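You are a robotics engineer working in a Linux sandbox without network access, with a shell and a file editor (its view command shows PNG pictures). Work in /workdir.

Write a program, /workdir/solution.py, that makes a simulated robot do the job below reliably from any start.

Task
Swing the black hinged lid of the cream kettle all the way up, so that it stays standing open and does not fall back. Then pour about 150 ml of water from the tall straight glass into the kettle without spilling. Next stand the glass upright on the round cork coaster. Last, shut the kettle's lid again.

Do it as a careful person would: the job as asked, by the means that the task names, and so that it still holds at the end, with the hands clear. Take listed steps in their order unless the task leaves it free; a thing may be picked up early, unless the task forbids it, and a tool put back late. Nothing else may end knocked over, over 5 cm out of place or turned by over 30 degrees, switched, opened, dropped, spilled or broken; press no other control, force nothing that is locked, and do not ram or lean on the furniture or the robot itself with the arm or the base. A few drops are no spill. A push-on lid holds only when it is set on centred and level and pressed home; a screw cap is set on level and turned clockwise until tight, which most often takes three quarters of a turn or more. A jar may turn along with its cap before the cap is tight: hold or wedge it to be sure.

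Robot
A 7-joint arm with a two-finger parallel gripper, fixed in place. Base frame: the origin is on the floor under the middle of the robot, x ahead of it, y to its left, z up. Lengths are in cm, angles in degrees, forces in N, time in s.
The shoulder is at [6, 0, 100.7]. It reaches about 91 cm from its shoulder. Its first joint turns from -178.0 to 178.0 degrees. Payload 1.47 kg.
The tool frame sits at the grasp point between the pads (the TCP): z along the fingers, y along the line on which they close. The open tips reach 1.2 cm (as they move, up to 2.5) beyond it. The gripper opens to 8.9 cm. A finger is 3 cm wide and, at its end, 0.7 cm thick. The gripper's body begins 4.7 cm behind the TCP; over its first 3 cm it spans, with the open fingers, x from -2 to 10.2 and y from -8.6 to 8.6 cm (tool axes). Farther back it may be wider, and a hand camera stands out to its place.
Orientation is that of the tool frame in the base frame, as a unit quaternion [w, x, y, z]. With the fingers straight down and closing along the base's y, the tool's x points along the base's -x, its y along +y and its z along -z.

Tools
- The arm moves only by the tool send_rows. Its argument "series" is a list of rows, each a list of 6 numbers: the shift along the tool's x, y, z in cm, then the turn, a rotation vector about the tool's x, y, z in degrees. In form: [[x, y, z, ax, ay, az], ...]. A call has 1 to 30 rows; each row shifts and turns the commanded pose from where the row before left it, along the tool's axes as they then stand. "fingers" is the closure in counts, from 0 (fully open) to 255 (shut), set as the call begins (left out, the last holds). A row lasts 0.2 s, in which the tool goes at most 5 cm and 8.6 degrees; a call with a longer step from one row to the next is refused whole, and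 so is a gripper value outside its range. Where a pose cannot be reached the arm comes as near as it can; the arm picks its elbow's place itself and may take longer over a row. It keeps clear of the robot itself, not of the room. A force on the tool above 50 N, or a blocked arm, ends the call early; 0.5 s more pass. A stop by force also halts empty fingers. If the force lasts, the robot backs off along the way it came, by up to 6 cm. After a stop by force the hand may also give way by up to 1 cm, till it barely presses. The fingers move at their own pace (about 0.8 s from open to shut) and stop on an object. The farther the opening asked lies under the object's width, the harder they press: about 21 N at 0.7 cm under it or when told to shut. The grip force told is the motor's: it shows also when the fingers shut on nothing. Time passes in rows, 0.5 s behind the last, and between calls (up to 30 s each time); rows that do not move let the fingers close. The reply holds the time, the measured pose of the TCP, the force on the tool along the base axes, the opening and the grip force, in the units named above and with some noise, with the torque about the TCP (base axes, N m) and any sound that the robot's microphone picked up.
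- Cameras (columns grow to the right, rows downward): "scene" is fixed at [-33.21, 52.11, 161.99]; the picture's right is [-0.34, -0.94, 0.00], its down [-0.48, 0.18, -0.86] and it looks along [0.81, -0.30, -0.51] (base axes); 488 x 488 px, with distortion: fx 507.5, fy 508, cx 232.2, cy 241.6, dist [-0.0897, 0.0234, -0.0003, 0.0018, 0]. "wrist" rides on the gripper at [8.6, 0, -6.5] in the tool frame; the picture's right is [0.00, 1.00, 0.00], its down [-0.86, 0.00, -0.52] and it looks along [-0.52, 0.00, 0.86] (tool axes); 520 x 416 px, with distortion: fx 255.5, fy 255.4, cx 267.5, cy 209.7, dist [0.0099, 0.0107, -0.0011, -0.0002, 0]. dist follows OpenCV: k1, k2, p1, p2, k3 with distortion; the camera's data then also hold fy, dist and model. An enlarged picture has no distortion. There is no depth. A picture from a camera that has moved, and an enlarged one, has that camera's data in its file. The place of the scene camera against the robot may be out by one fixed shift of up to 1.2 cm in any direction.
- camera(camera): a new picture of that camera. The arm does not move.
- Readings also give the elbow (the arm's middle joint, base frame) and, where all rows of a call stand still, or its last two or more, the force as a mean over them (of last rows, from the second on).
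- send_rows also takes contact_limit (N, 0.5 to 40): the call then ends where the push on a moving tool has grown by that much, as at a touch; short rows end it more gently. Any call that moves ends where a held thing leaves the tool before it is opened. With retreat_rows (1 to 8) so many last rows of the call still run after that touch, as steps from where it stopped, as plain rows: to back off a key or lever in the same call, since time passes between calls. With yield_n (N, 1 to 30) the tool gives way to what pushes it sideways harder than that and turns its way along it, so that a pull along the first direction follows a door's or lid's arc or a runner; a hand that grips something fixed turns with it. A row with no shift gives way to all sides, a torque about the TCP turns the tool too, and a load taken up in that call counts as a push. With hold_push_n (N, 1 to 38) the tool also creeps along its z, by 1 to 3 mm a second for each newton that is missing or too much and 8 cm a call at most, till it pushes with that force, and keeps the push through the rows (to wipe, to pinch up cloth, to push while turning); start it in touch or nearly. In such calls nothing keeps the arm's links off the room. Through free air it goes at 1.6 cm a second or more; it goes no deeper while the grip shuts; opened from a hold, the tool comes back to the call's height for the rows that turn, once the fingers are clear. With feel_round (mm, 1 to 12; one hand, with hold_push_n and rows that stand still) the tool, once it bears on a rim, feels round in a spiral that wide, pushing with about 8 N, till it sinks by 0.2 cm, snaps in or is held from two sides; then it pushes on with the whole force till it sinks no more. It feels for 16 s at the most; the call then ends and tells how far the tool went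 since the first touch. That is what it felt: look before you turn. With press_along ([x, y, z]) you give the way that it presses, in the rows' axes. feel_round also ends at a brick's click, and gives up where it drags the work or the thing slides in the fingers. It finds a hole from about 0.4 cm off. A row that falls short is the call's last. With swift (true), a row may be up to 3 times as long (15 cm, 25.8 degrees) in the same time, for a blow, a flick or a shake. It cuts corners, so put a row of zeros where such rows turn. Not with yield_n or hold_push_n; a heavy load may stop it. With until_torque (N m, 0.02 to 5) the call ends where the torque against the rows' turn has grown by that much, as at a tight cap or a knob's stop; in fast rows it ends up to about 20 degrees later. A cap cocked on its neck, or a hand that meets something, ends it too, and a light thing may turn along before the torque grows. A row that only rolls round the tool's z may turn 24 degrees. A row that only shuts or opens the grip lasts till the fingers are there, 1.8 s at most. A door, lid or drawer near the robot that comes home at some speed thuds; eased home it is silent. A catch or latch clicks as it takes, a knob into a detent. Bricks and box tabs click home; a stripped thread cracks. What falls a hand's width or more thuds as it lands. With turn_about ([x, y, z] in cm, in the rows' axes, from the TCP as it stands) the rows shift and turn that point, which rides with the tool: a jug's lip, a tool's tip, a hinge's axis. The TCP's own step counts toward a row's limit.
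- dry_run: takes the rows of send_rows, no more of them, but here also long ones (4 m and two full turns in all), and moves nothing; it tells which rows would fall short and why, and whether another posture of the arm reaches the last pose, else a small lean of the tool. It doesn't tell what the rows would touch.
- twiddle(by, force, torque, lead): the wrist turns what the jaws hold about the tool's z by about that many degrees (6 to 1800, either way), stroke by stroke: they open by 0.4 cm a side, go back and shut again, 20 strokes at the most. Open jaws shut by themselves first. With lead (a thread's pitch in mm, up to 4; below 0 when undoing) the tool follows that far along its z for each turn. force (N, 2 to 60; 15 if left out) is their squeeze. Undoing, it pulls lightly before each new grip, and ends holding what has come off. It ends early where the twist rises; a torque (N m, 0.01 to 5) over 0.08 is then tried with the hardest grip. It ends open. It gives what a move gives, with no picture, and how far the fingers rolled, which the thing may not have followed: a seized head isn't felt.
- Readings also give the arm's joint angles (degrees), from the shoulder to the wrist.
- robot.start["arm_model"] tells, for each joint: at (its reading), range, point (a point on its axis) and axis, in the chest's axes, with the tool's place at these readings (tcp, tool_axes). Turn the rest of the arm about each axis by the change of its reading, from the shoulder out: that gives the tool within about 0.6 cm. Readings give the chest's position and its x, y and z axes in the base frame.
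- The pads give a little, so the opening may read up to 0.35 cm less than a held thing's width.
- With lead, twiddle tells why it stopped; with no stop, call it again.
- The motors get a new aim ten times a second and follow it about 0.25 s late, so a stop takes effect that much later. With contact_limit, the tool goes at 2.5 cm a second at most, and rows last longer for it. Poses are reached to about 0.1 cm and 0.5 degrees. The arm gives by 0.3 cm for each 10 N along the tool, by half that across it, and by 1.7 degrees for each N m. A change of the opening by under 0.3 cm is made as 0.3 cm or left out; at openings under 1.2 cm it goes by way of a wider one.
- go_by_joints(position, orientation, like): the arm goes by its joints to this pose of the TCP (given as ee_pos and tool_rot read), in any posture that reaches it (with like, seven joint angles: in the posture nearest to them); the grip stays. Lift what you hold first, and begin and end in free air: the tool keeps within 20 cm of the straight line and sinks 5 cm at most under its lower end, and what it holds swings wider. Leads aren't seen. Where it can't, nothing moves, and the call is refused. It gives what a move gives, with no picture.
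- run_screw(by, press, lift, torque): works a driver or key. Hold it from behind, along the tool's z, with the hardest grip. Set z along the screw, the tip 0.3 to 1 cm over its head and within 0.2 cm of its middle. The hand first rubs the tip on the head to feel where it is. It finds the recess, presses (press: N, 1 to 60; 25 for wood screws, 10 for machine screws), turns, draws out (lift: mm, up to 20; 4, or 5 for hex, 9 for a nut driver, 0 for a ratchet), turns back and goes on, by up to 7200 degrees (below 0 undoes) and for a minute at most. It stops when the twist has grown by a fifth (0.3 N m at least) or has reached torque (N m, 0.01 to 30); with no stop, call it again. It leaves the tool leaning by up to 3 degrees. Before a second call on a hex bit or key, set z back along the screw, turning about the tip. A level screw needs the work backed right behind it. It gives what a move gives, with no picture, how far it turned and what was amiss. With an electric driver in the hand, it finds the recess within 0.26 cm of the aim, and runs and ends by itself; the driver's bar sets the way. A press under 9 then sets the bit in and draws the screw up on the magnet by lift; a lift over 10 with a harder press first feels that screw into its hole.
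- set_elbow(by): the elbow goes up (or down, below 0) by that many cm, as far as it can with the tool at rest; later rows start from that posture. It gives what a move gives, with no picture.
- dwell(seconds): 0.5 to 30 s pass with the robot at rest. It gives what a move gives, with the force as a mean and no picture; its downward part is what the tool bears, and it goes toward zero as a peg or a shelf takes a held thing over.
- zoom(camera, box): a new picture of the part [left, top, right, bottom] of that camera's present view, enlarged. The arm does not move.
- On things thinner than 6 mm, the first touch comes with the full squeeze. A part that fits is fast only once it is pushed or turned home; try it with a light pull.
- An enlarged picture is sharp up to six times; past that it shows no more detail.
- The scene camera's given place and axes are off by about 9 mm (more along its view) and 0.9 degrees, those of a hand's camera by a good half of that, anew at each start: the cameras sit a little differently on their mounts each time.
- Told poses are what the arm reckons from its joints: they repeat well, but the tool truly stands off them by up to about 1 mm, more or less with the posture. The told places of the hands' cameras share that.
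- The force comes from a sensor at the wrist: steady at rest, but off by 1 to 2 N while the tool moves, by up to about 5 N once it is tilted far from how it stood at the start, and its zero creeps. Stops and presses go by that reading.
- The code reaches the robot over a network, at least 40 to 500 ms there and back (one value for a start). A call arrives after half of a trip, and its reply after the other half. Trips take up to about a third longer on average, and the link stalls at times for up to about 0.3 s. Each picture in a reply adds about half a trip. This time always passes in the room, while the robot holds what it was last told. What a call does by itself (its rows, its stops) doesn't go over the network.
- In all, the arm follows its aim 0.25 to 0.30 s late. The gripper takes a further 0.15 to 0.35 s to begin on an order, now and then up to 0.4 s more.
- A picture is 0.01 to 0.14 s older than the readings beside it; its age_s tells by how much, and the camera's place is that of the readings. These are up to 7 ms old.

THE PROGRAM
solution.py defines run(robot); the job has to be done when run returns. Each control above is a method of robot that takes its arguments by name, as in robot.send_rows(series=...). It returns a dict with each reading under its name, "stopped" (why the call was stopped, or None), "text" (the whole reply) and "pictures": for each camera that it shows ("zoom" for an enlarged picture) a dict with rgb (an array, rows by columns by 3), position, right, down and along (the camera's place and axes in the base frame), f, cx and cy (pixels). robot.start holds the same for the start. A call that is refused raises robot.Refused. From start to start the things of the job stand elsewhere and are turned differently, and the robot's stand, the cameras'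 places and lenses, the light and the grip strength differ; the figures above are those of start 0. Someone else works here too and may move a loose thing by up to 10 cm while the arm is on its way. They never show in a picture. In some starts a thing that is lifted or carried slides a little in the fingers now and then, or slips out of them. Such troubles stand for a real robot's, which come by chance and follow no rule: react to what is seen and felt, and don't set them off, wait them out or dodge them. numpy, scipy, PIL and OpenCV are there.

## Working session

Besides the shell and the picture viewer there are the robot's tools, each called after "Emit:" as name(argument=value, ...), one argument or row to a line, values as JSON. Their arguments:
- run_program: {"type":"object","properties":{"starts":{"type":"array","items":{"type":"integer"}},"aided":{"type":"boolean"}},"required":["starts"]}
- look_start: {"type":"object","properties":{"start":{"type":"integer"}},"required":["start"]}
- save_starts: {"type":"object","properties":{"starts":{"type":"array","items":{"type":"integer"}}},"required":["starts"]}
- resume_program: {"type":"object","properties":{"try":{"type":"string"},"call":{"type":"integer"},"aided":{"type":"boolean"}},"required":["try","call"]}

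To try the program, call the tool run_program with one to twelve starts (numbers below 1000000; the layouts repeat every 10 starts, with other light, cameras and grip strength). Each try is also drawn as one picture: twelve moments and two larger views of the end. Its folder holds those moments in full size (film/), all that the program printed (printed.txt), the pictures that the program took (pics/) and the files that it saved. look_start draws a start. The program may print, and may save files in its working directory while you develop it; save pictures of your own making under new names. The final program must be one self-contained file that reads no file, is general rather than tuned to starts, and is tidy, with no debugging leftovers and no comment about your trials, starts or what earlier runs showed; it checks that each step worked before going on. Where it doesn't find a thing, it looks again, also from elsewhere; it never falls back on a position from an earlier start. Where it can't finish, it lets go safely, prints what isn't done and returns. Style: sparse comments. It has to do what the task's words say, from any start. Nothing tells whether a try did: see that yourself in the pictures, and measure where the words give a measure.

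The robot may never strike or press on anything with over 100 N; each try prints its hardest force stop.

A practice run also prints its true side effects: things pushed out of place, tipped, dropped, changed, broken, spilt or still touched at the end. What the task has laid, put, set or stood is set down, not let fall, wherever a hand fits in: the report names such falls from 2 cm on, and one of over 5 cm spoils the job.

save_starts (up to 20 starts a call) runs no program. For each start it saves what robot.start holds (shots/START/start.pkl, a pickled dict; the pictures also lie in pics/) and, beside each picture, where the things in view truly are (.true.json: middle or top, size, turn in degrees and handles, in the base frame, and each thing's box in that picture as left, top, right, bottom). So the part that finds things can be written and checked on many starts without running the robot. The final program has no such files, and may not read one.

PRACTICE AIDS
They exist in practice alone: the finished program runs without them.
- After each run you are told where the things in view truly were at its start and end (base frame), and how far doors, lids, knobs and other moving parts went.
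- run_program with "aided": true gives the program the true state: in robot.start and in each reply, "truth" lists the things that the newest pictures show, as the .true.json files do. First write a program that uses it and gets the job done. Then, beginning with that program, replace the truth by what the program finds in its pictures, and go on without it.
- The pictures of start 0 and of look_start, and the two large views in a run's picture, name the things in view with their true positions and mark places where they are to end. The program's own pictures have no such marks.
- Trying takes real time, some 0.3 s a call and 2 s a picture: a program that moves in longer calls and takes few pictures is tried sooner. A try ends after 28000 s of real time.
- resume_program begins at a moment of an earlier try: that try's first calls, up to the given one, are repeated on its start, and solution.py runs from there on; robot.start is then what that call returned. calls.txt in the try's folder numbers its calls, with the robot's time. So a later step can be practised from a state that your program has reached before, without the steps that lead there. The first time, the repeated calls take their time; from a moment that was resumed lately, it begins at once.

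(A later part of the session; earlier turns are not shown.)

```bash
cd /workdir; cat dev/arm.py
```

```text
class Trouble(Exception):
    pass


def heading(az):
    return np.array([np.cos(np.radians(az)), np.sin(np.radians(az)), 0.])


def bearing(point):
    return float(np.degrees(np.arctan2(point[1] - SHOULDER[1], point[0] - SHOULDER[0])))


def apart(a, b):
    return float(np.linalg.norm((a - b)[:2]))


def rot(axis, degrees):
    return turn(axis * np.radians(degrees))


def aim(az, pitch):
    """Tool axes: fingers along a compass heading, pitched down, with the camera on top."""
    level = np.column_stack([UP, np.cross(heading(az), UP), heading(az)])
    return rot(-level[:, 1], pitch) @ level


def counts(opening):
    return int(np.interp(opening, [0, 1.89, 3.67, 5.39, 7.21, OPEN], [255, 200, 150, 100, 50, 0]))


def between(a, b, step=3.5, angle=7.):
    """Poses from a to b, starting and ending gently, at most step cm and angle degrees apart."""
    spin = Rot.from_matrix(a[1].T @ b[1]).as_rotvec()
    n = int(1.5 * max(np.linalg.norm(b[0] - a[0]) / step, np.degrees(np.linalg.norm(spin)) / angle)) + 1
    t = np.arange(1, n + 1) / n
    return [(a[0] + (b[0] - a[0]) * s, a[1] @ turn(spin * s)) for s in t * t * (3 - 2 * t)]


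class Kinematics:
    def __init__(self, start):
        model = start['arm_model']
        chest, origin = np.array(start['chest axes'], float).T, np.array(start['chest position'], float)
        self.zero = np.array(model['at'], float)
        self.low, self.high = np.array(model['range'], float).T
        self.points = np.array(model['point']) @ chest.T + origin
        self.axes = np.array(model['axis']) @ chest.T
        self.tool = chest @ model['tcp'] + origin, chest @ np.array(model['tool_axes']).T

    def forward(self, q):
        R, t, points, axes = np.eye(3), np.zeros(3), np.empty((7, 3)), np.empty((7, 3))
        for i, angle in enumerate(q - self.zero):
            points[i], axes[i] = R @ self.points[i] + t, R @ self.axes[i]
            R = R @ rot(self.axes[i], angle)
            t = points[i] - R @ self.points[i]
        return R @ self.tool[0] + t, R @ self.tool[1], points, axes

    def solve(self, pose, q, settle=0):
        """Joint angles for a pose by small steps from q, or None; the spare freedom keeps the elbow upright."""
        q = np.array(q, float)
        for i in range(settle + 15):
            p, R, points, axes = self.forward(q)
            error = np.r_[(pose[0] - p) / 30, cv2.Rodrigues(pose[1] @ R.T)[0].ravel()]
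            if i >= settle and np.abs(error).max() < 3e-3:
                return q
            J = np.vstack([np.cross(axes, p - points).T / 30, axes.T])
            inverse = J.T @ np.linalg.inv(J @ J.T + 1e-3 * np.eye(6))
            pull = -q * [0, 0, .5, 0, 0, 0, 0] * (i < settle)
            dq = np.degrees(inverse @ error) + pull - inverse @ J @ pull
            q = np.clip(q + dq / max(1, np.abs(dq).max() / 20), self.low + 2, self.high - 2)
        return None

    def clearance(self, q, things, top):
        """Least gap from hand and forearm to the worktop and to upright cylinders (x, y, radius, top)."""
        p, R, points, axes = self.forward(q)
        forearm = [[*points[4] - back * axes[4], 5] for back in range(0, 36, 7)]
        balls = np.r_[np.c_[p + HAND[:, :3] @ R.T, HAND[:, 3]], forearm]
        things = np.array(things)
        beside = np.linalg.norm(balls[:, None, :2] - things[:, :2], axis=2) - things[:, 2]
        gaps = np.hypot(np.maximum(beside, 0), np.maximum(balls[:, 2:3] - things[:, 3], 0))
        return (np.minimum(gaps.min(1), balls[:, 2] - top) - balls[:, 3]).min()

    def path(self, q, stops):
        """Joint angles along straight moves through some poses; empty if one is out of reach."""
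        path = [q]
        for pose in stops:
            for step in between(self.forward(path[-1])[:2], pose, 6, 15):
                path.append(self.solve(step, path[-1]))
                if path[-1] is None:
                    return []
        return path

    def margin(self, path, things, top):
        return min((min(self.clearance(q, things, top), np.minimum(q - self.low, self.high - q).min() / 3 + 1)
                    for q in path), default=-np.inf)


class Arm:
    def __init__(self, robot):
        self.robot, self.kin = robot, Kinematics(robot.start)
        self.read(robot.start)

    def read(self, reply):
        w, x, y, z = reply['tool_rot']
        self.p, self.R = np.array(reply['ee_pos'], float), Rot.from_quat([x, y, z, w]).as_matrix()
        self.q, self.width = np.array(reply['joint angles'], float), reply['width']
        return reply

    def rows(self, poses):
        poses = [(self.p, self.R)] + poses
        return [[*map(float, R.T @ (to - p)), *map(float, Rot.from_matrix(R.T @ Q).as_rotvec(degrees=True))]
                for (p, R), (to, Q) in zip(poses, poses[1:])]

    def reaches(self, stops):
        return 'every row is in reach' in self.robot.dry_run(series=self.rows(stops))['text']

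    def follow(self, poses, **options):
        """Runs through the poses; False if the arm was stopped or fell short."""
        for i in range(0, len(poses), 30):
            part = poses[i:i + 30]
            reply = self.read(self.robot.send_rows(series=self.rows(part), **options))
            if reply['stopped'] or np.linalg.norm(self.p - part[-1][0]) > 1.2:
                return False
        return True

    def move(self, pose, step=3.5, angle=7., **options):
        if not self.follow(between((self.p, self.R), pose, step, angle), **options):
            raise Trouble('the arm was stopped on its way')

    def grip(self, opening):
        self.read(self.robot.send_rows(series=[[0.] * 6] * 5, fingers=counts(opening)))
        return self.width

    def load(self, seconds=1.):
        return -self.read(self.robot.dwell(seconds=seconds))['mean force'][2]

    def posture(self, pose):
        """Joint angles with the elbow up and the wrist untwisted, or None."""
        return self.kin.solve(pose, [bearing(pose[0] - 25 * pose[1][:, 2]), 10, 0, 100, 0, 0, 0], 30)

    def travel(self, pose):
        q = self.posture(pose)
        if q is None:
            raise Trouble('a place to look from is out of reach')
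        self.by_joints(q)

    def by_joints(self, goal, stride=70):
        """Goes to these joint angles in strides short enough to keep the arm on the direct way."""
        for q in np.linspace(self.q, goal, int(np.abs(goal - self.q).max() / stride) + 2)[1:]:
            p, R = self.kin.forward(q)[:2]
            x, y, z, w = map(float, Rot.from_matrix(R).as_quat())
            try:
                reply = self.robot.go_by_joints(position=p.tolist(), orientation=[w, x, y, z], like=q.tolist())
            except self.robot.Refused:
                if stride < 20:
                    raise Trouble('the arm finds no way')
                return self.by_joints(goal, stride / 2)
            if self.read(reply)['stopped']:
                raise Trouble('the arm was stopped on its way')
```

```bash
cd /workdir; cat dev/job.py; cat dev/dbg.py; cat dev/build.sh; cat dev/data.py; ls dev; ls
```

```text
class Job:
    def __init__(self, robot):
        self.robot, self.arm = robot, Arm(robot)
        self.mount, self.top = np.zeros(6), USUAL_WORKTOP
        self.kettle = self.yaw = self.glass = self.coaster = self.goblet = None
        self.held = None
        self.full = self.left = None

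    def look(self, box=None):
        reply = self.robot.zoom(camera='wrist', box=box) if box else self.robot.camera(camera='wrist')
        return View(reply['pictures']['zoom' if box else 'wrist'], self.mount, self.arm.width)

    def over(self, point, height):
        return np.r_[point[:2], self.top + height]

    def facing(self):
        """The heading along the lid's hinge that leads away from the robot."""
        return self.yaw + 90 * np.sign(heading(self.yaw + 90) @ (self.kettle - SHOULDER))

    def by_kettle(self, to_handle, ahead, height):
        return self.kettle + to_handle * heading(self.yaw) + ahead * heading(self.facing()) + height * UP

    def station(self, height):
        """A pose in front of the kettle, with the wrist straight."""
        p = self.by_kettle(-6, -16, height)
        return p, aim(bearing(p), GRIP_PITCH)

    def things(self, glass=None):
        things = OWN_BODY + [[*self.kettle[:2], 7.6, self.top + 32], [*self.by_kettle(10, 0, 0)[:2], 3.5, self.top + 21]]
        return things + [[*p[:2], radius, self.top + height] for p, radius, height
                         in ((self.goblet, GOBLET_R, GOBLET_H), (glass, GLASS_R, GLASS_H)) if p is not None]

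    # Finding things

    def spot_kettle(self):
        scene = View(self.robot.start['pictures']['scene'])
        hints = [bearing(p) for _, p in kettle_guesses(scene, SHOULDER, self.top) if 45 < apart(p, SHOULDER) < 85]
        for az in hints + [45, 0, 90, -45, -90]:
            self.arm.travel((self.over(SHOULDER + 42 * heading(az), 41), aim(az, 40)))
            view = self.look()
            for _, foot in kettle_guesses(view, SHOULDER, self.top):
                foot, yaw, quality = fit_kettle([view], foot)
                if quality > .45 and apart(foot, SHOULDER) < 85:
                    self.kettle, self.yaw = foot, yaw
                    return
        raise Trouble('the kettle is nowhere to be seen')

    def survey(self):
        """Pictures of the worktop in front of the kettle, from several sides."""
        az, views = bearing(self.kettle), []
        for side, out, height, turned, pitch, roll in ((0, 43, 40, 0, 60, 0), (0, 43, 40, 0, 60, 65), (0, 43, 40, 0, 60, -65),
                                                       (-16, 47, 35, 20, 35, 0), (20, 47, 35, -15, 35, 0), (0, 42, 31, 0, 28, 0),
                                                       (0, 28, 36, 0, 55, 0)):
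            pose = self.over(SHOULDER + out * heading(az + side), height), aim(az + turned, pitch) @ rot(UP, roll)
            q = self.arm.posture(pose)
            if q is not None and self.arm.kin.clearance(q, self.things(), self.top) > 2:
                self.arm.by_joints(q)
                views.append(self.look())
        return views

    def get_bearings(self):
        self.spot_kettle()
        for _ in range(3):
            views = self.survey()
            mount, top, agree = calibrate(views, self.by_kettle(0, -20, 0))
            if agree > 40:
                break
        else:
            raise Trouble('the pictures of the worktop do not agree')
        self.mount, self.top = mount, top
        self.kettle = self.over(self.kettle, 0)
        self.find_kettle(views)
        self.find_loose_things(views)

    def find_kettle(self, views):
        foot, yaw, quality = fit_kettle(views, self.kettle, self.yaw)
        if quality < .45:
            guesses = [p for _, p in kettle_guesses(views[-1], self.kettle, self.top) if apart(p, self.kettle) < 15]
            foot, yaw, quality = max([fit_kettle(views, p) for p in guesses] + [(foot, yaw, quality)], key=lambda f: f[2])
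        if quality >= .45:
            self.kettle, self.yaw = foot, yaw
        return quality >= .45

    def find_loose_things(self, views):
        middle = self.by_kettle(0, -25, 0)
        found = (find_rings(views, middle, self.top + GLASS_H - .1, GLASS_R - .12, 32)[0],
                 find_rings(views, middle, self.top + GOBLET_H - .1, GOBLET_RIM_R, 32)[0],
                 find_coaster(views, middle, self.top, 32)[0])
        self.glass, self.goblet, self.coaster = (self.over(p, 0) if score > least else None
                                                 for (score, p), least in zip(found, (.25, .35, .8)))

    def search(self, what):
        for _ in range(3):
            if getattr(self, what) is not None:
                return getattr(self, what)
            self.find_loose_things(self.survey())
        raise Trouble(f'the {what} is nowhere to be seen')

    # The lid

    def knob_pose(self, angle, back=0.):
        """The hand's pose on the knob with the lid raised by this angle, or drawn back from there."""
        R = aim(self.facing(), 45)
        knob, hinge = (self.kettle + rot(UP, self.yaw) @ p for p in (KNOB, HINGE))
        p = knob - UP - R @ [-1.5, 0, 2.45] + back * (UP - .6 * heading(self.facing()))
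        swing = rot(heading(self.yaw + 90), angle)
        return hinge + swing @ (p - hinge), swing @ R

    def lid_is_up(self):
        """Looks at the kettle from above the station and notes where it stands."""
        for height in (30, 34, 27):
            self.arm.travel(self.station(height))
            view = self.look()
            if self.find_kettle([view]):
                return lid_stands(view, self.kettle, self.yaw) < .5
        raise Trouble('the kettle cannot be made out')

    def swing_lid(self, start, end):
        arm = self.arm
        p, R = self.knob_pose(start, 6)
        wait = p + 3 * UP - 6 * heading(self.facing()), R
        path = arm.kin.path(arm.posture(self.knob_pose(0, 6)), [wait])
        arm.by_joints(path[-1])
        arm.move(self.knob_pose(start, 6), fingers=counts(4))
        before = self.kettle
        if start == 0:
            if not self.find_kettle([self.look()]) or apart(before, self.kettle) > 1.5:
                return
        arm.move(self.knob_pose(start, 2.5))
        if arm.follow(between((arm.p, arm.R), self.knob_pose(start), .7), contact_limit=5):
            if abs(arm.grip(0) - KNOB_WIDTH) < .5:
                t = np.arange(1, 31) / 30
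                arm.follow([self.knob_pose(start + (end - start) * s) for s in t * t * (3 - 2 * t)], contact_limit=15)
                start = end
        arm.grip(3.7)
        arm.move((arm.p - 5 * arm.R[:, 2], arm.R), 1.5)
        arm.move((arm.p + 5 * UP - 6 * heading(self.facing()), arm.R), fingers=0)

    def set_lid(self, up):
        for _ in range(4):
            if self.lid_is_up() == up:
                return
            self.swing_lid(*((0, LID_SWING) if up else (LID_SWING, 0)))
        raise Trouble('the lid does not ' + ('stay open' if up else 'shut'))

    # The glass

    def approach(self, foot, az):
        """Poses to look down on a glass, to wait in front of it and to hold it."""
        p, R = foot + GRIP_HEIGHT * UP, aim(az, GRIP_PITCH)
        return (p - 6 * heading(az) + 15 * UP, aim(az, 50)), (p - 9 * R[:, 2], R), (p, R)

    def plan_grasp(self):
        kin, options = self.arm.kin, []
        for offset in range(-60, 61, 10):
            az, side = bearing(self.glass) + offset, np.clip(offset / 25, -1, 1)
            hover, ready, grasp = self.approach(self.glass, az)
            q = kin.solve(ready, [bearing(ready[0] - 25 * heading(az)), 10, 0, 140, -70 * side, -60, 30 * side], 20)
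            rise = kin.path(q, [hover]) if q is not None else []
            if rise:
                carry = kin.path(q, [grasp, (grasp[0] + 4.5 * UP, grasp[1]), self.station(12.5)])
                way = rise + list(np.linspace(self.arm.q, rise[-1], 10))
                margin = min(kin.margin(way, self.things(self.glass), self.top), kin.margin(carry, self.things(), self.top))
                options.append((min(margin, 3) - abs(offset - 25) / 100, az, rise[-1]))
        return [option[1:] for option in sorted(options, key=lambda option: -option[0]) if option[0] > -1.5]

    def see_glass(self, views, reach):
        score, rim = find_rings(views, self.glass, self.top + GLASS_H - .1, GLASS_R - .12, reach, step=.08)[0]
        return self.over(rim, 0) if score > .35 else None

    def take_glass(self):
        arm = self.arm
        for _ in range(6):
            planned = self.search('glass')
            for az, q in self.plan_grasp()[:4]:
                arm.by_joints(q)
                _, ready, grasp = self.approach(planned, az)
                if arm.reaches([ready, grasp, (grasp[0] + 4.5 * UP, grasp[1]), self.station(12.5)]):
                    break
            else:
                raise Trouble('the glass is out of reach')
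            self.glass = self.see_glass([self.look()], 13)
            if self.glass is None or apart(self.glass, planned) > 2:
                continue
            hover, ready, _ = self.approach(self.glass, az)
            arm.move(ready, fingers=0)
            nearer = self.see_glass([self.look()], 3)
            if nearer is not None and apart(nearer, self.glass) < 1.5:
                self.glass = nearer
                if self.close_on_glass(self.approach(nearer, az)[2]):
                    return
                arm.grip(OPEN)
                arm.move(ready, 1.5)
            arm.move(hover)
        raise Trouble('the glass could not be taken')

    def close_on_glass(self, grasp):
        arm = self.arm
        if not arm.follow(between((arm.p, arm.R), grasp, 1), contact_limit=4):
            return False
        self.tare = arm.load()
        if abs(arm.grip(0) - 2 * GLASS_R) > .7:
            return False
        self.held = arm.R.T @ UP * (GLASS_H - GRIP_HEIGHT), arm.R.T @ UP
        lifted = arm.follow(between((arm.p, arm.R), (arm.p + 4.5 * UP, arm.R), .8))
        if lifted and abs(arm.width - 2 * GLASS_R) < .7 and arm.load() - self.tare > 1:
            arm.move(self.station(12.5), 2, 4)
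            return True
        self.held = None
        return False

    def glass_pose(self, rim, az, lean=np.eye(3)):
        """The hand's pose that puts the middle of the rim here, with the glass upright or turned by lean."""
        R = aim(az, GRIP_PITCH)
        R = lean @ turn(np.cross(R @ self.held[1], UP)) @ R
        return rim - R @ self.held[0], R

    def measure(self):
        """Notes how the glass sits in the fingers and returns the water in it (ml)."""
        arm = self.arm
        arm.load(1.5)
        rim, axis = arm.p + arm.R @ self.held[0], arm.R @ self.held[1]
        self.look()
        water, quality = find_water(self.look([130, 160, 410, 400]), rim, axis)
        return np.pi * BORE_R ** 2 * (BORE_DEPTH - np.linalg.norm(rim - water))

    def tipped(self, tilt):
        """The hand's pose with the lip over the kettle's mouth, as low as glass and fingers allow."""
        height = np.interp(tilt, [0, 20, 30, 40, 50, 60, 70, 80, 90], [17.3, 16.3, 13.5, 10.5, 8.8, 7.6, 6.8, 5.6, 4.6])
        lean = rot(heading(self.yaw + 90), tilt)
        lip = self.by_kettle(-2.8, -1, LID_Z + height - .3)
        return self.glass_pose(lip - GLASS_R * lean @ heading(self.yaw), self.facing(), lean)

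    def pour_once(self, tilt):
        arm = self.arm
        arm.move(self.station(31), 2.5)
        view = self.look()
        arm.move(self.tipped(0), 2)
        slow_from = min(tilt_for(self.left), tilt) - 6
        angles = np.r_[np.arange(2.5, slow_from, 2.5), np.arange(slow_from, tilt, .5), [tilt] * 15]
        poured = arm.follow([self.tipped(a) for a in angles])
        reached = np.degrees(np.arccos((arm.R @ self.held[1])[2]))
        arm.follow([self.tipped(a) for a in np.r_[np.arange(reached - 2.5, 0, -2.5), 0]])
        arm.move(self.station(31), 2.5)
        arm.move(self.station(12.5), 2.5)
        return reached

    def pour(self):
        self.left = self.measure()
        self.full = self.full or self.left
        goal, extra = self.full - TARGET_ML, 0
        for spare in (25, 4, 0, 0, -3):
            if self.left - goal < 7:
                return
            tilt = self.pour_once(tilt_for(goal + spare) + extra)
            before, self.left = self.left, self.measure()
            extra = tilt - tilt_for(self.left) if before - self.left > 4 else extra + 1.5

    def plan_placing(self):
        kin, options = self.arm.kin, []
        for offset in range(-60, 61, 10):
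            az = bearing(self.coaster) + offset
            hover, ready, grasp = self.approach(self.coaster + COASTER_H * UP, az)
            above = grasp[0] + 4 * UP, grasp[1]
            peek = grasp[0] - 8.5 * heading(az) + 7 * UP, aim(az, 50)
            stops = [above, peek, above, grasp, ready, hover]
            margin = kin.margin(kin.path(self.arm.q, stops), self.things(), self.top)
            options.append((min(margin, 3) - abs(offset - 25) / 100, az, stops))
        for margin, az, stops in sorted(options, key=lambda option: -option[0]):
            if margin > -1.5 and self.arm.reaches(stops):
                return az, stops
        raise Trouble('the coaster is out of reach')

    def place_glass(self):
        arm = self.arm
        az, (above, peek, *_) = self.plan_placing()
        arm.move(above, 2, 4)
        arm.move(peek, 2, 4)
        self.look()
        self.stand_glass(self.coaster + COASTER_H * UP, az)
        self.look()

    def stand_glass(self, foot, az):
        arm = self.arm
        arm.move(self.glass_pose(foot + (GLASS_H + 3) * UP, az), 2, 4)
        self.look()
        arm.move(self.glass_pose(foot + (GLASS_H + 1.2) * UP, az), 1)
        arm.follow([(arm.p - .2 * i * UP, arm.R) for i in range(1, 16)], contact_limit=2.5)
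        arm.grip(OPEN)
        self.held, self.glass = None, self.over(foot, 0)
        hover, ready, _ = self.approach(foot, az)
        arm.move((arm.p - 9 * arm.R[:, 2], arm.R), 1.5)
        self.look()
        arm.move(hover)

    def work(self):
        self.get_bearings()
        self.set_lid(True)
        self.take_glass()
        self.pour()
        self.place_glass()
        self.set_lid(False)


def run(robot):
    job = Job(robot)
    try:
        job.work()
    except Trouble as trouble:
        print('Not done:', trouble)


# ---- dev only ----
import time as _time, sys as _sys, pickle as _pickle
np.set_printoptions(precision=2, suppress=True, linewidth=200)
_LOG, _PICS = [], []
def _log(*a): _LOG.append(' '.join(f'{x:.2f}' if isinstance(x, float) else str(x) for x in a))
def _wrap(owner, name, show):
    f = getattr(owner, name) if owner else globals()[name]
    def g(*a, **k):
        r = f(*a, **k)
        try: _log(f'[{name}]', *show(r, *a, **k))
        except Exception as e: _log(name, 'LOGERR', e)
        return r
    setattr(owner, name, g) if owner else globals().__setitem__(name, g)
_wrap(None, 'calibrate', lambda r, *a, **k: r)
_wrap(None, 'fit_kettle', lambda r, *a, **k: (len(a[0]), *r))
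_wrap(None, 'find_rings', lambda r, *a, **k: (len(a[0]), *r[0]) if a[4] > 2 else ())
_wrap(None, 'find_coaster', lambda r, *a, **k: (len(a[0]), *r[0], r[1][0]))
_wrap(None, 'lid_stands', lambda r, *a, **k: (float(r),))
_wrap(None, 'find_water', lambda r, v, rim, axis: (r[0] - rim, r[1]))
_wrap(Arm, 'reaches', lambda r, *a: (r, '.'))
_wrap(Arm, 'grip', lambda r, *a: (float(a[1]), r))
_wrap(Arm, 'load', lambda r, *a: (r,))
_wrap(Arm, 'by_joints', lambda r, s, q, *a: (q.round(), (s.q - q).round() if np.abs(s.q - q).max() > 3 else '', s.last['t'], s.last['stopped'] or ''))
_wrap(Arm, 'follow', lambda r, s, poses, **k: (r, len(poses), s.q.round(), 'err', s.p - poses[-1][0], s.last['t'], s.last['wrist_force'], (s.last['stopped'] or '')[:70], [(k[:12], s.last[k]) for k in s.last if 'reach' in k or 'sound' in k or 'heard' in k] or ''))
_wrap(Job, 'measure', lambda r, s: (r, 'geo tilt', tilt_for(r)))
_wrap(Job, 'pour_once', lambda r, s, t: (float(t), r, 'cap', capacity(r)))
_read = Arm.read
def _r(s, reply):
    s.last = reply
    return _read(s, reply)
Arm.read = _r
_look = Job.look
def _l(s, box=None):
    v = _look(s, box)
    _PICS.append(dict(by=_sys._getframe(1).f_code.co_name, box=box, p=s.arm.p, R=s.arm.R, width=s.arm.width, mount=s.mount, top=s.top, held=s.held, kettle=s.kettle, yaw=s.yaw, glass=s.glass, coaster=s.coaster))
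    _log('PIC', len(_PICS), _PICS[-1]['by'])
    return v
Job.look = _l
_run = run
def run(robot):
    try:
        _run(robot)
    finally:
        open('log.txt', 'w').write('\n'.join(l for l in _LOG if not l.endswith(']') or len(l) > 14))
        _pickle.dump(_PICS, open('pics.pkl', 'wb'))
        print(' '.join(l.split()[1] for l in _LOG if l.startswith(('[measure', '[pour_once'))))
cd /workdir; cat dev/vis.py dev/arm.py dev/job.py > dev/sol.py; cp dev/sol.py solution.py; [ -n "$1" ] && cat dev/dbg.py >> solution.py; python3 -c "import ast;ast.parse(open('solution.py').read())"
import json, glob, pickle, numpy as np
from PIL import Image
def pic(f):
    p=json.load(open(f[:-4]+'.json')); p['rgb']=np.array(Image.open(f).convert('RGB')); return p
def pics(run, kind): return [pic(f) for f in sorted(glob.glob(f'{run}/pics/*_{kind}.png'))]
def truth(s):
    T={}
    for c in ['scene','wrist']:
        for th in json.load(open(f'shots/{s%10}/pics/000_{c}.true.json'))['things']: T.setdefault(th['name'],th)
    lid=T['kettle lid']; a=np.radians(T['kettle']['yaw']); ex=np.array([np.cos(a),np.sin(a),0]); ey=np.array([-ex[1],ex[0],0])
    c=np.array(lid['centre'])
    return dict(c=c,ex=ex,ey=ey,yaw=T['kettle']['yaw'],glass=np.array(T['tall glass']['centre']),coaster=np.array(T['coaster']['top']),goblet=c+18*ex-15.1*ey,knob=np.array(lid['handles'][0]),pivot=np.array(lid['pivot']))
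np.set_printoptions(precision=2, suppress=True, linewidth=200)
def shots(run, by=None):
    meta=pickle.load(open(f'{run}/pics.pkl','rb')); fs=[f for f in sorted(glob.glob(f'{run}/pics/*.png')) if '000_' not in f and 'scene' not in f]
    assert len(fs)==len(meta),(run,len(fs),len(meta))
    return [dict(m,file=f) for m,f in zip(meta,fs) if by is None or m['by']==by]
def runs(*ns): return [r for n in ns for r in sorted(glob.glob(f'runs/{n:03d}_start*'),key=lambda r:int(r.split('start')[1]))]
def view(m):
    import sol
    return sol.View(pic(m['file']),m['mount'],m['width'])
def sheet(ims,cols,out='/tmp/m.png'):
    ims=list(ims)+[np.zeros_like(ims[0])]*(-len(ims)%cols)
    Image.fromarray(np.vstack([np.hstack(ims[i:i+cols]) for i in range(0,len(ims),cols)]).astype(np.uint8)).save(out)
arm.py
base.py
build.sh
data.py
dbg.py
e1.py
e2.py
e3.py
e4.py
e5.py
e6.py
job.py
kin.py
mont.py
mounts008.pkl
sol.py
t1.py
t10.py
t11.py
t12.py
t13.py
t14.py
t15.py
t16.py
t17.py
t18.py
t19.py
t2.py
t20.py
t3.py
t4.py
t5.py
t6.py
t7.py
t8.py
t9.py
vis.py
dev
pics
runs
shots
solution.py
start0
```

```bash
cd /workdir; cat dev/t19.py; cat dev/t20.py; cat dev/t17.py; ls runs; cat runs/010_start1/log.txt | cut -c1-220
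```

```text
import sys; sys.path.insert(0,'dev')
from data import *; from sol import *
for r in runs(9,10):
    T=truth(int(r.split('start')[1])); O=T['c']*[1,1,0]-.37*T['ex']; A=np.c_[T['ex'],T['ey']]; out=[]
    for m in shots(r,'lid_is_up')[:2]+shots(r,'swing_lid')[:1]+shots(r,'pour_once')[:1]:
        v=view(m); O[2]=m['top']; up=lid_stands(v,O,T['yaw']) and m['by']!='swing_lid'
        f,y,q=fit_kettle([v],O+[.3,.3,0],[T['yaw']],up); out.append(f"{'U' if up else 'S'}{(f-O)@A} {y-T['yaw']:4.1f} {q:.2f}")
    m=shots(r,'lid_is_up')[1]; v=view(m); g=kettle_guesses(v,SHOULDER,m['top'])
    for _,p in g[:1]:
        f,y,q=fit_kettle([v],p,T['yaw']+np.arange(-45,46,3),True); out.append(f"guess {(f-O)@A} {y-T['yaw']:4.1f} {q:.2f}")
    print(r[-1],' | '.join(out))
for r in runs(9,10):
    T=truth(int(r.split('start')[1])); C=T['coaster']; S=shots(r,'place_glass'); G=shots(r,'stand_glass')
    if not S: continue
    m=S[0]; v=view(m); rim,ax=m['p']+m['R']@m['held'][0],m['R']@m['held'][1]
    a=find_coaster([v],C+[3,3,0],m['top'],13)
    V=[view(G[1]),view(S[1])]; b=find_coaster(V,C+[3,3,0],m['top'],13); c=find_coaster(V[:1],C+[3,3,0],m['top'],13); d=find_rings(V[1:],C,m['top']+15.5,3.05,5,step=.08)[0]
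    print(r[-1],*[f"{x[0][0]:.2f} {(x[0][1]-C)[:2]} ({x[1][0]:.2f}) |" for x in (a,b,c)],f'{d[0]:.2f}',(d[1]-C)[:2])
import sys; sys.path.insert(0,'dev')
from data import *; from sol import *
ims=[]
for r in runs(9,10):
    T=truth(int(r.split('start')[1])); O=T['c']*[1,1,0]-.37*T['ex']
    for m in shots(r,'pour_once')[:1]:
        v=view(m); O[2]=m['top']; im=pic(m['file'])['rgb'].copy()
        disc=np.r_[circle(1.5,6),circle(3,10),circle(4,14)]+[-HINGE[0],0,0]
        P=O+(HINGE+disc@rot(np.array([0.,1,0]),82).T)@rot(UP,T['yaw']).T
        for u in v.project(P): cv2.circle(im,tuple(int(round(a)) for a in u),1,(255,0,0),-1)
        ims.append(im[30:270,210:520])
sheet(ims,5)
import sys,time,re; sys.path.insert(0,'dev')
from data import *; from sol import *
for r in runs(*map(int,sys.argv[1:])):
    S=shots(r,'measure'); L=open(r+'/log.txt').read().split('\n')
    tilts=[None]+[float(l.split()[2]) for l in L if l.startswith('[pour_once')]; W=[float(l.split()[1]) for l in L if l.startswith('[load')]
    for k in range(min(3,len(S)//2)):
        m=S[2*k]; t=time.time(); near=m['p']+m['R']@m['held'][0]; ax=m['R']@m['held'][1]
        rim,q=find_held_rim(view(m),near,ax); z=S[2*k+1]; z['width']=None
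        w,qw=find_water(view(z),rim,ax); m['width']=None; w2,q2=find_water(view(m),rim,ax)
        V=lambda w:np.pi*BORE_R**2*(BORE_DEPTH-np.linalg.norm(rim-w))
        A=frame(UP,m['R'][:,2]); 
        print(r[5:],(rim-near)@A,f'{q:.2f}',(w-rim)@A,f'{qw:.2f} {q2:.2f} V {V(w):.0f} {V(w2):.0f}', f'cap {capacity(tilts[k]):.0f}' if k else '      ',f'W {W[2+k]-W[0]:.2f}',round(time.time()-t,1))
002_start0
003_start0
004_start0
005_start0
006_start0
007_start0
008_start0
008_start1
008_start2
008_start3
008_start4
008_start5
008_start6
008_start7
008_start8
008_start9
009_start0
010_start1
010_start2
010_start3
010_start4
010_start5
010_start6
010_start7
010_start8
010_start9
[by_joints] [ 47. -37.   0. 115.  -0.  52.   0.]  7.30 
[by_joints] [ 47. -37.   0. 115.  -0.  52.   0.]  7.30 
PIC 1 spot_kettle
[fit_kettle] 1 [53.87 51.24 91.  ] 314.84 0.95
[by_joints] [ 47. -21.  -0.  92.  -0.  79.   0.]  9.50 
PIC 2 survey
[by_joints] [ 47. -21.  -0.  92.  -0.  79.  65.]  12.30 
PIC 3 survey
[by_joints] [ 47. -21.   0.  92.   0.  79. -65.]  17.50 
PIC 4 survey
[by_joints] [ 14. -26.   0. 115.  48.  61. -66.]  19.90 
PIC 5 survey
[by_joints] [ 83. -26.  -0. 115. -48.  59.  65.] [-4. -0.  3.  0.  1. -1. -1.] 25.00 
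PIC 6 survey
[by_joints] [ 47. -48.  -0. 147.  -0.  20.   0.]  27.90 
PIC 7 survey
[by_joints] [ 47. -54.   0. 121.  -0.  78.   0.]  30.50 
PIC 8 survey
[calibrate] [-0.29  0.07 -0.69  0.28 -0.24 -0.49] 91.00 1455
[fit_kettle] 7 [53.86 52.08 91.  ] 316.03 0.71
[find_rings] 7 0.73 [ 35.14  38.84 105.9 ]
[find_rings] 7 0.77 [ 56.16  28.54 107.9 ]
[find_coaster] 7 1.00 [25.56 28.09 91.6 ] 0.57
[by_joints] [ 54. -19.   0. 135.  -0.  -6.   0.]  40.40 
PIC 9 lid_is_up
[fit_kettle] 1 [54.13 52.16 91.  ] 313.66 0.78
[lid_stands] 1.01
[by_joints] [50. -3.  0. 93. -7. 45. 10.]  43.00 
[follow] True 3 [49.  8.  1. 85. -7. 42. 10.] err [-0.04  0.1  -0.01] 44.90 [0.6, -0.4, -0.3]  
PIC 10 swing_lid
[fit_kettle] 1 [53.7 52.  91. ] 314.61 0.69
[follow] True 2 [48. 11.  1. 87. -6. 37.  8.] err [ 0.07 -0.02 -0.02] 46.70 [0.7, -0.6, -0.1]  
[follow] True 7 [48. 14.  1. 88. -6. 34.  8.] err [-0.08  0.    0.08] 49.00 [0.5, -0.3, -0.4]  
[grip] 0.00 2.39
[follow] True 30 [ 12.  22.  17.  84.  86.  60. -20.] err [-0.02  0.1  -0.03] 58.60 [0.7, -0.6, -2.3]  
[grip] 3.70 3.68
[follow] True 6 [  7.  18.  15.  89.  86.  67. -20.] err [-0.05 -0.07  0.06] 62.90 [1.1, 0.0, 0.0]  
[follow] True 4 [  3.   6.  14.  97.  87.  72. -17.] err [-0.01  0.05 -0.07] 64.50 [1.6, -0.2, 0.0]  
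[by_joints] [ 54. -19.   0. 135.  -0.  -6.   0.]  69.20 
PIC 11 lid_is_up
[fit_kettle] 1 [53.57 51.59 91.  ] 318.12 0.46
[lid_stands] 0.29
[by_joints] [   6.  -10.   23.  103. -145.  -59.  126.] [ 3. -0. -3.  0. -0.  1.  0.] 76.60 
[reaches] True .
PIC 12 take_glass
[find_rings] 1 0.95 [ 35.13  38.91 105.9 ]
[follow] True 7 [ 16. -11.  -3. 161. -74. -57.  31.] err [-0.04 -0.07  0.07] 79.80 [1.3, 0.0, -0.1]  
PIC 13 take_glass
[find_rings] 1 0.67 [ 35.12  38.98 105.9 ]
[follow] True 14 [ 24.   4.   6. 153. -52. -54.  18.] err [-0.1   0.05  0.05] 85.20 [1.1, 0.2, 0.2]  
[load] -0.18
[grip] 0.00 6.12
[follow] True 9 [ 23.  -3.   5. 150. -60. -50.  30.] err [-0.05  0.01  0.  ] 92.00 [0.9, -0.4, -4.8]  
[load] 4.71
[follow] True 8 [ 31.  -2.  22. 151.  -2. -38.   2.] err [-0.09  0.01 -0.01] 96.30 [1.2, 0.1, -4.8]  
[load] 4.85
PIC 14 measure
PIC 15 measure
[find_water] [-0.09 -0.06 -5.23] 0.29
[measure] 226.47 geo tilt 60.99
[follow] True 12 [ 59. -22.  -9. 134. -25.  -3.  21.] err [-0.06 -0.02  0.03] 102.90 [1.1, -0.1, -5.1]  
PIC 16 pour_once
[follow] True 12 [ 45.   8.   3. 102. -42.   0.  41.] err [-0.03  0.    0.04] 106.60 [0.7, 0.0, -5.0]  
[follow] True 78 [ -2.  28.  65. 111.  -9. -26.  59.] err [-0.01  0.03  0.03] 124.80 [1.2, -0.1, -4.3]  
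[follow] True 31 [ 42.   8.   7. 101. -41.   1.  41.] err [-0.07 -0.01  0.11] 132.80 [1.4, -0.6, -3.8]  
[follow] True 9 [ 56. -22.  -5. 135. -14.  -4.  12.] err [ 0.04 -0.1  -0.08] 135.50 [1.2, -0.3, -3.9]  
[follow] True 12 [ 38.  -2.  16. 151.  -1. -39.   1.] err [-0.06  0.02 -0.  ] 138.80 [1.3, -0.3, -3.8]  
[pour_once] 75.56 75.35 cap 103.51
[load] 3.73
PIC 17 measure
PIC 18 measure
[find_water] [ 0.01  0.03 -9.83] 0.53
[measure] 104.87 geo tilt 75.21
[follow] True 12 [ 57. -21.  -6. 134. -17.  -3.  14.] err [ 0.1   0.02 -0.03] 145.50 [1.3, -0.2, -4.0]  
PIC 19 pour_once
[follow] True 12 [ 42.   8.   7. 101. -42.   1.  41.] err [-0.02 -0.03  0.06] 149.40 [1.5, -0.5, -3.4]  
[follow] True 60 [ -3.  30.  68. 111.  -6. -27.  56.] err [ 0.02  0.03 -0.1 ] 163.30 [1.3, -0.6, -3.7]  
[follow] True 32 [ 43.   8.   5. 102. -40.   0.  39.] err [-0.02 -0.03  0.02] 171.50 [1.5, -0.3, -3.6]  
[follow] True 9 [ 57. -21.  -6. 134. -24.  -3.  21.] err [-0.09  0.04 -0.14] 174.10 [1.1, -0.3, -3.7]  
[follow] True 12 [ 27.  -2.  25. 151.  -2. -39.   2.] err [-0.04  0.03 -0.04] 177.40 [1.3, -0.2, -4.0]  
[pour_once] 77.94 77.59 cap 82.36
[load] 3.85
PIC 20 measure
PIC 21 measure
[find_water] [  0.01  -0.05 -10.43] 0.56
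[measure] 88.91 geo tilt 76.88
[follow] True 12 [ 62. -21. -12. 134. -29.  -3.  24.] err [0.08 0.   0.02] 184.20 [0.9, -0.4, -3.5]  
PIC 22 pour_once
[follow] True 12 [ 53.   8.  -5. 102. -35.   0.  36.] err [ 0.02  0.04 -0.11] 188.00 [1.0, -0.1, -3.8]  
[follow] True 60 [ -6.  36.  78. 111.   7. -28.  38.] err [-0.    0.04 -0.04] 201.60 [1.3, 0.0, -3.7]  
[follow] True 32 [ 56.   7.  -7. 102. -35.  -0.  36.] err [-0.05 -0.04  0.03] 209.70 [1.2, -0.4, -3.8]  
[follow] True 9 [ 62. -22. -13. 133. -33.  -3.  27.] err [ 0.03  0.   -0.01] 212.60 [1.0, -0.1, -3.6]  
[follow] True 12 [ 13.  -2.  40. 151.  -2. -39.   3.] err [-0.01 -0.07 -0.01] 215.80 [1.0, -0.3, -3.3]  
[pour_once] 78.94 78.93 cap 70.18
[load] 3.42
PIC 23 measure
PIC 24 measure
[find_water] [  0.02   0.08 -11.25] 0.56
[measure] 67.38 geo tilt 79.25
[reaches] True .
[follow] True 16 [  3. -18.   4. 162. -93. -68.  38.] err [ 0.01 -0.01  0.15] 223.80 [1.5, -0.3, -3.5]  
[follow] True 12 [ -10.  -30.   10.  140. -132.  -74.   79.] err [ 0.   -0.01 -0.09] 227.10 [0.6, -0.4, -3.6]  
PIC 25 place_glass
[follow] True 12 [  2. -15.   4. 164. -91. -68.  33.] err [-0.04  0.02  0.01] 230.80 [1.3, -0.2, -3.5]  
PIC 26 stand_glass
[follow] True 3 [  3. -11.   4. 166. -88. -68.  27.] err [0.   0.11 0.01] 232.70 [1.1, -0.1, -3.4]  
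[follow] False 15 [  3.  -8.   4. 168. -86. -68.  23.] err [-0.01  0.02  1.84] 235.10 [1.3, -0.1, -3.2] stopped in row 8: the force on the tool changed by as much as was aske 
[grip] 8.89 8.88
[follow] True 10 [  -8.  -15.   -8.  165. -110.  -77.   32.] err [ 0.01  0.06 -0.02] 240.40 [1.4, 0.0, 0.1]  
PIC 27 stand_glass
[follow] True 7 [ -11.  -29.   16.  123. -132.  -82.   93.] err [-0.04 -0.04  0.03] 243.10 [0.9, -0.3, -0.3]  
PIC 28 place_glass
[by_joints] [ 53. -21.   0. 136.  -0.  -5.   0.]  248.20 
PIC 29 lid_is_up
[fit_kettle] 1 [53.41 51.78 91.  ] 317.21 0.75
[lid_stands] 0.33
[by_joints] [ 20.  11. -10.  92.  88.  81. -18.] [ 3. -0. -3.  0.  0.  0.  0.] 252.60 
[follow] True 3 [ 21.  22.  -7.  81.  90.  78. -18.] err [-0.01  0.09 -0.09] 254.60 [1.5, 0.0, 0.1]  
[follow] True 2 [ 24.  22.  -5.  82.  91.  72. -19.] err [0.01 0.08 0.05] 255.90 [1.6, 0.0, -0.1]  
[follow] True 7 [ 26.  23.  -3.  82.  91.  69. -19.] err [ 0.02 -0.07  0.03] 258.20 [1.3, -0.2, -0.1]  
[grip] 0.00 2.39
[follow] True 30 [ 60.  13. -13.  89.   4.  32.  -1.] err [ 0.07 -0.02  0.69] 268.50 [4.7, 1.3, -3.2]  
[grip] 3.70 3.68
[follow] True 6 [ 61.   6. -13.  92.   0.  37.   1.] err [-0.06  0.08 -0.47] 273.40 [0.7, -0.3, -0.3]  
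[follow] True 4 [ 62.  -5. -12.  96.  -4.  44.   4.] err [ 0.05 -0.03 -0.04] 275.80 [0.8, -0.4, -0.1]  
[by_joints] [ 54. -21.   0. 136.  -0.  -5.   0.]  277.80 
PIC 30 lid_is_up
[fit_kettle] 1 [54.02 52.33 91.  ] 314.58 0.74
[lid_stands] 1.00
```

View /workdir/start0/pics/000_scene.png

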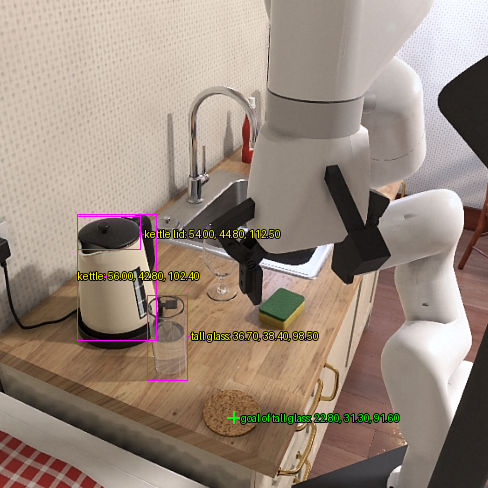

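```bash
cd /workdir; sh dev/build.sh dbg; for r in runs/009_start0 runs/010_start*; do echo $r; grep -A2 'follow\] [A-Za-z]* 30 ' $r/log.txt | cut -c1-200 | sed 's/\[follow\]//' ; done; python3 dev/t20.py
```

```text
runs/009_start0
 True 30 [ 18.  16.  -2.  91.  90.  73. -22.] err [-0.06  0.13 -0.02] 56.30 [-1.1, -0.3, -1.6]  []
[grip] 3.70 3.67
 True 6 [ 14.  14.  -4.  93.  88.  79. -22.] err [0.02 0.05 0.04] 60.60 [-0.4, -0.1, -0.6]  []
--
 True 30 [ 156.   -8. -108.  102.  -10.   31.    4.] err [0.07 0.03 0.03] 225.90 [4.5, 1.4, -2.2]  ['heard']
[grip] 3.70 3.67
 True 5 [ 151.   12. -114.  103.   24.   38.  -18.] err [-0.13  0.    0.15] 230.50 [0.1, -0.1, -0.5]  []
runs/010_start1
 True 30 [ 12.  22.  17.  84.  86.  60. -20.] err [-0.02  0.1  -0.03] 58.60 [0.7, -0.6, -2.3]  
[grip] 3.70 3.68
 True 6 [  7.  18.  15.  89.  86.  67. -20.] err [-0.05 -0.07  0.06] 62.90 [1.1, 0.0, 0.0]  
--
 True 30 [ 60.  13. -13.  89.   4.  32.  -1.] err [ 0.07 -0.02  0.69] 268.50 [4.7, 1.3, -3.2]  
[grip] 3.70 3.68
 True 6 [ 61.   6. -13.  92.   0.  37.   1.] err [-0.06  0.08 -0.47] 273.40 [0.7, -0.3, -0.3]  
runs/010_start2
 True 30 [-26.  17. -10.  89.  90.  79. -21.] err [0.07 0.06 0.12] 55.20 [1.6, 3.9, 3.3]  
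[grip] 3.70 3.64
 True 5 [-30.  16. -12.  91.  89.  85. -22.] err [-0.06 -0.01 -0.03] 58.90 [0.3, 1.5, 1.5]  
--
 True 30 [  9.   0. -14. 105.  10.  30. -14.] err [0.1  0.07 0.19] 275.90 [5.4, 1.8, 4.0]  [('heard', 'click')]
[grip] 3.70 3.64
 True 6 [  8.  -7. -14. 107.   6.  35. -11.] err [-0.11 -0.01 -0.28] 280.20 [0.8, 0.9, -0.1]  
runs/010_start3
 True 30 [ 18.  16.  -2.  91.  90.  73. -22.] err [-0.01  0.07 -0.02] 60.30 [-0.2, 0.4, 0.5]  
[grip] 3.70 3.69
 True 6 [ 14.  13.  -4.  93.  88.  78. -22.] err [0.01 0.01 0.05] 64.50 [0.5, 0.3, 0.6]  
--
 True 30 [ 57.   3. -14. 102.   5.  30.  -6.] err [0.04 0.04 0.08] 225.40 [2.9, 2.8, 1.2]  [('heard', 'click')]
[grip] 3.70 3.69
 True 5 [ 57.  -4. -13. 104.   2.  35.  -3.] err [-0.09 -0.08 -0.06] 229.80 [0.6, 0.0, -0.3]  
runs/010_start4
 True 30 [ 66.  13.  -4.  94.  90.  71. -22.] err [-0.06  0.06 -0.08] 42.50 [1.1, -0.2, -4.1]  
[grip] 3.70 3.67
 True 6 [ 62.  10.  -6.  97.  89.  77. -22.] err [ 0.01 -0.01  0.01] 47.20 [0.1, 0.4, 0.3]  
runs/010_start5
 True 30 [ 17.  16.  -1.  90.  89.  72. -21.] err [ 0.02  0.16 -0.06] 51.90 [-1.0, 1.1, -6.1]  
[grip] 3.70 3.64
 True 5 [ 13.  14.  -3.  93.  88.  78. -21.] err [-0.05 -0.07  0.1 ] 56.80 [-0.2, 0.7, 0.1]  
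--
 True 30 [ 57.   3. -13. 102.   7.  30.  -8.] err [0.07 0.09 0.11] 211.70 [2.7, 3.3, -1.2]  
[grip] 3.70 3.64
 True 5 [ 56.  -5. -12. 104.   2.  35.  -5.] err [-0.04 -0.09 -0.03] 216.20 [0.4, 0.1, -0.1]  
runs/010_start6
 True 30 [ 12.  22.  17.  84.  85.  59. -20.] err [-0.05  0.16  0.04] 60.80 [1.0, -0.2, -0.8]  
[grip] 3.70 3.66
 True 5 [  7.  18.  16.  89.  86.  66. -20.] err [ 0.04 -0.06 -0.03] 64.80 [0.2, 0.1, 0.3]  
--
 True 30 [ 60.  14. -13.  88.   2.  33.   2.] err [0.12 0.01 0.04] 346.60 [3.7, 1.9, -0.6]  [('heard', 'click')]
[grip] 3.70 3.66
 True 5 [ 61.   6. -13.  92.  -1.  37.   3.] err [-0.04 -0.02  0.  ] 350.70 [0.3, -0.1, -0.5]  
runs/010_start7
 True 30 [ 10.  21.   2.  84.  87.  76. -19.] err [-0.03  0.03  0.02] 51.80 [-0.1, 1.7, -1.2]  
[grip] 3.70 3.63
 True 5 [  6.  19.   0.  86.  86.  82. -20.] err [-0.03  0.04 -0.  ] 55.40 [-0.4, -0.2, -0.3]  
--
 True 30 [ 53.   4. -14. 101.  12.  32. -14.] err [0.09 0.05 0.04] 310.80 [2.6, 2.9, 1.6]  [('heard', 'click')]
[grip] 3.70 3.63
 True 6 [ 53.  -4. -14. 103.   8.  36. -12.] err [-0.08 -0.03  0.02] 315.00 [0.0, -0.3, 0.4]  
runs/010_start8
 True 30 [  9.  26.  15.  78.  84.  65. -18.] err [-0.01  0.13  0.02] 66.80 [1.5, 1.5, 1.7]  
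[grip] 3.70 3.67
 True 5 [  4.  22.  13.  83.  84.  71. -19.] err [-0.03 -0.    0.04] 71.00 [0.4, -0.1, -0.3]  
--
 True 30 [ 57.  13. -14.  90.   9.  33.  -8.] err [ 0.17  0.04 -0.04] 375.70 [4.2, 2.3, -1.2]  [('heard', 'click')]
[grip] 3.70 3.67
 True 6 [ 58.   5. -15.  93.   6.  36.  -6.] err [-0.22 -0.06  0.08] 381.00 [0.5, 0.0, -0.2]  
runs/010_start9
 True 30 [ 10.  21.   1.  84.  87.  77. -20.] err [-0.02  0.11  0.  ] 48.60 [-0.4, 0.8, -1.3]  
[grip] 3.70 3.65
 True 5 [  6.  20.  -0.  86.  86.  82. -20.] err [ 0.01  0.01 -0.  ] 52.30 [-0.3, -0.2, 0.0]  
--
 True 30 [ 53.   4. -15. 100.  13.  32. -16.] err [0.1  0.08 0.17] 199.00 [3.2, 1.7, -1.9]  
[grip] 3.70 3.65
 True 5 [ 53.  -3. -14. 103.   9.  36. -13.] err [-0.07 -0.08  0.04] 203.40 [-0.4, 0.0, -0.1]  
```

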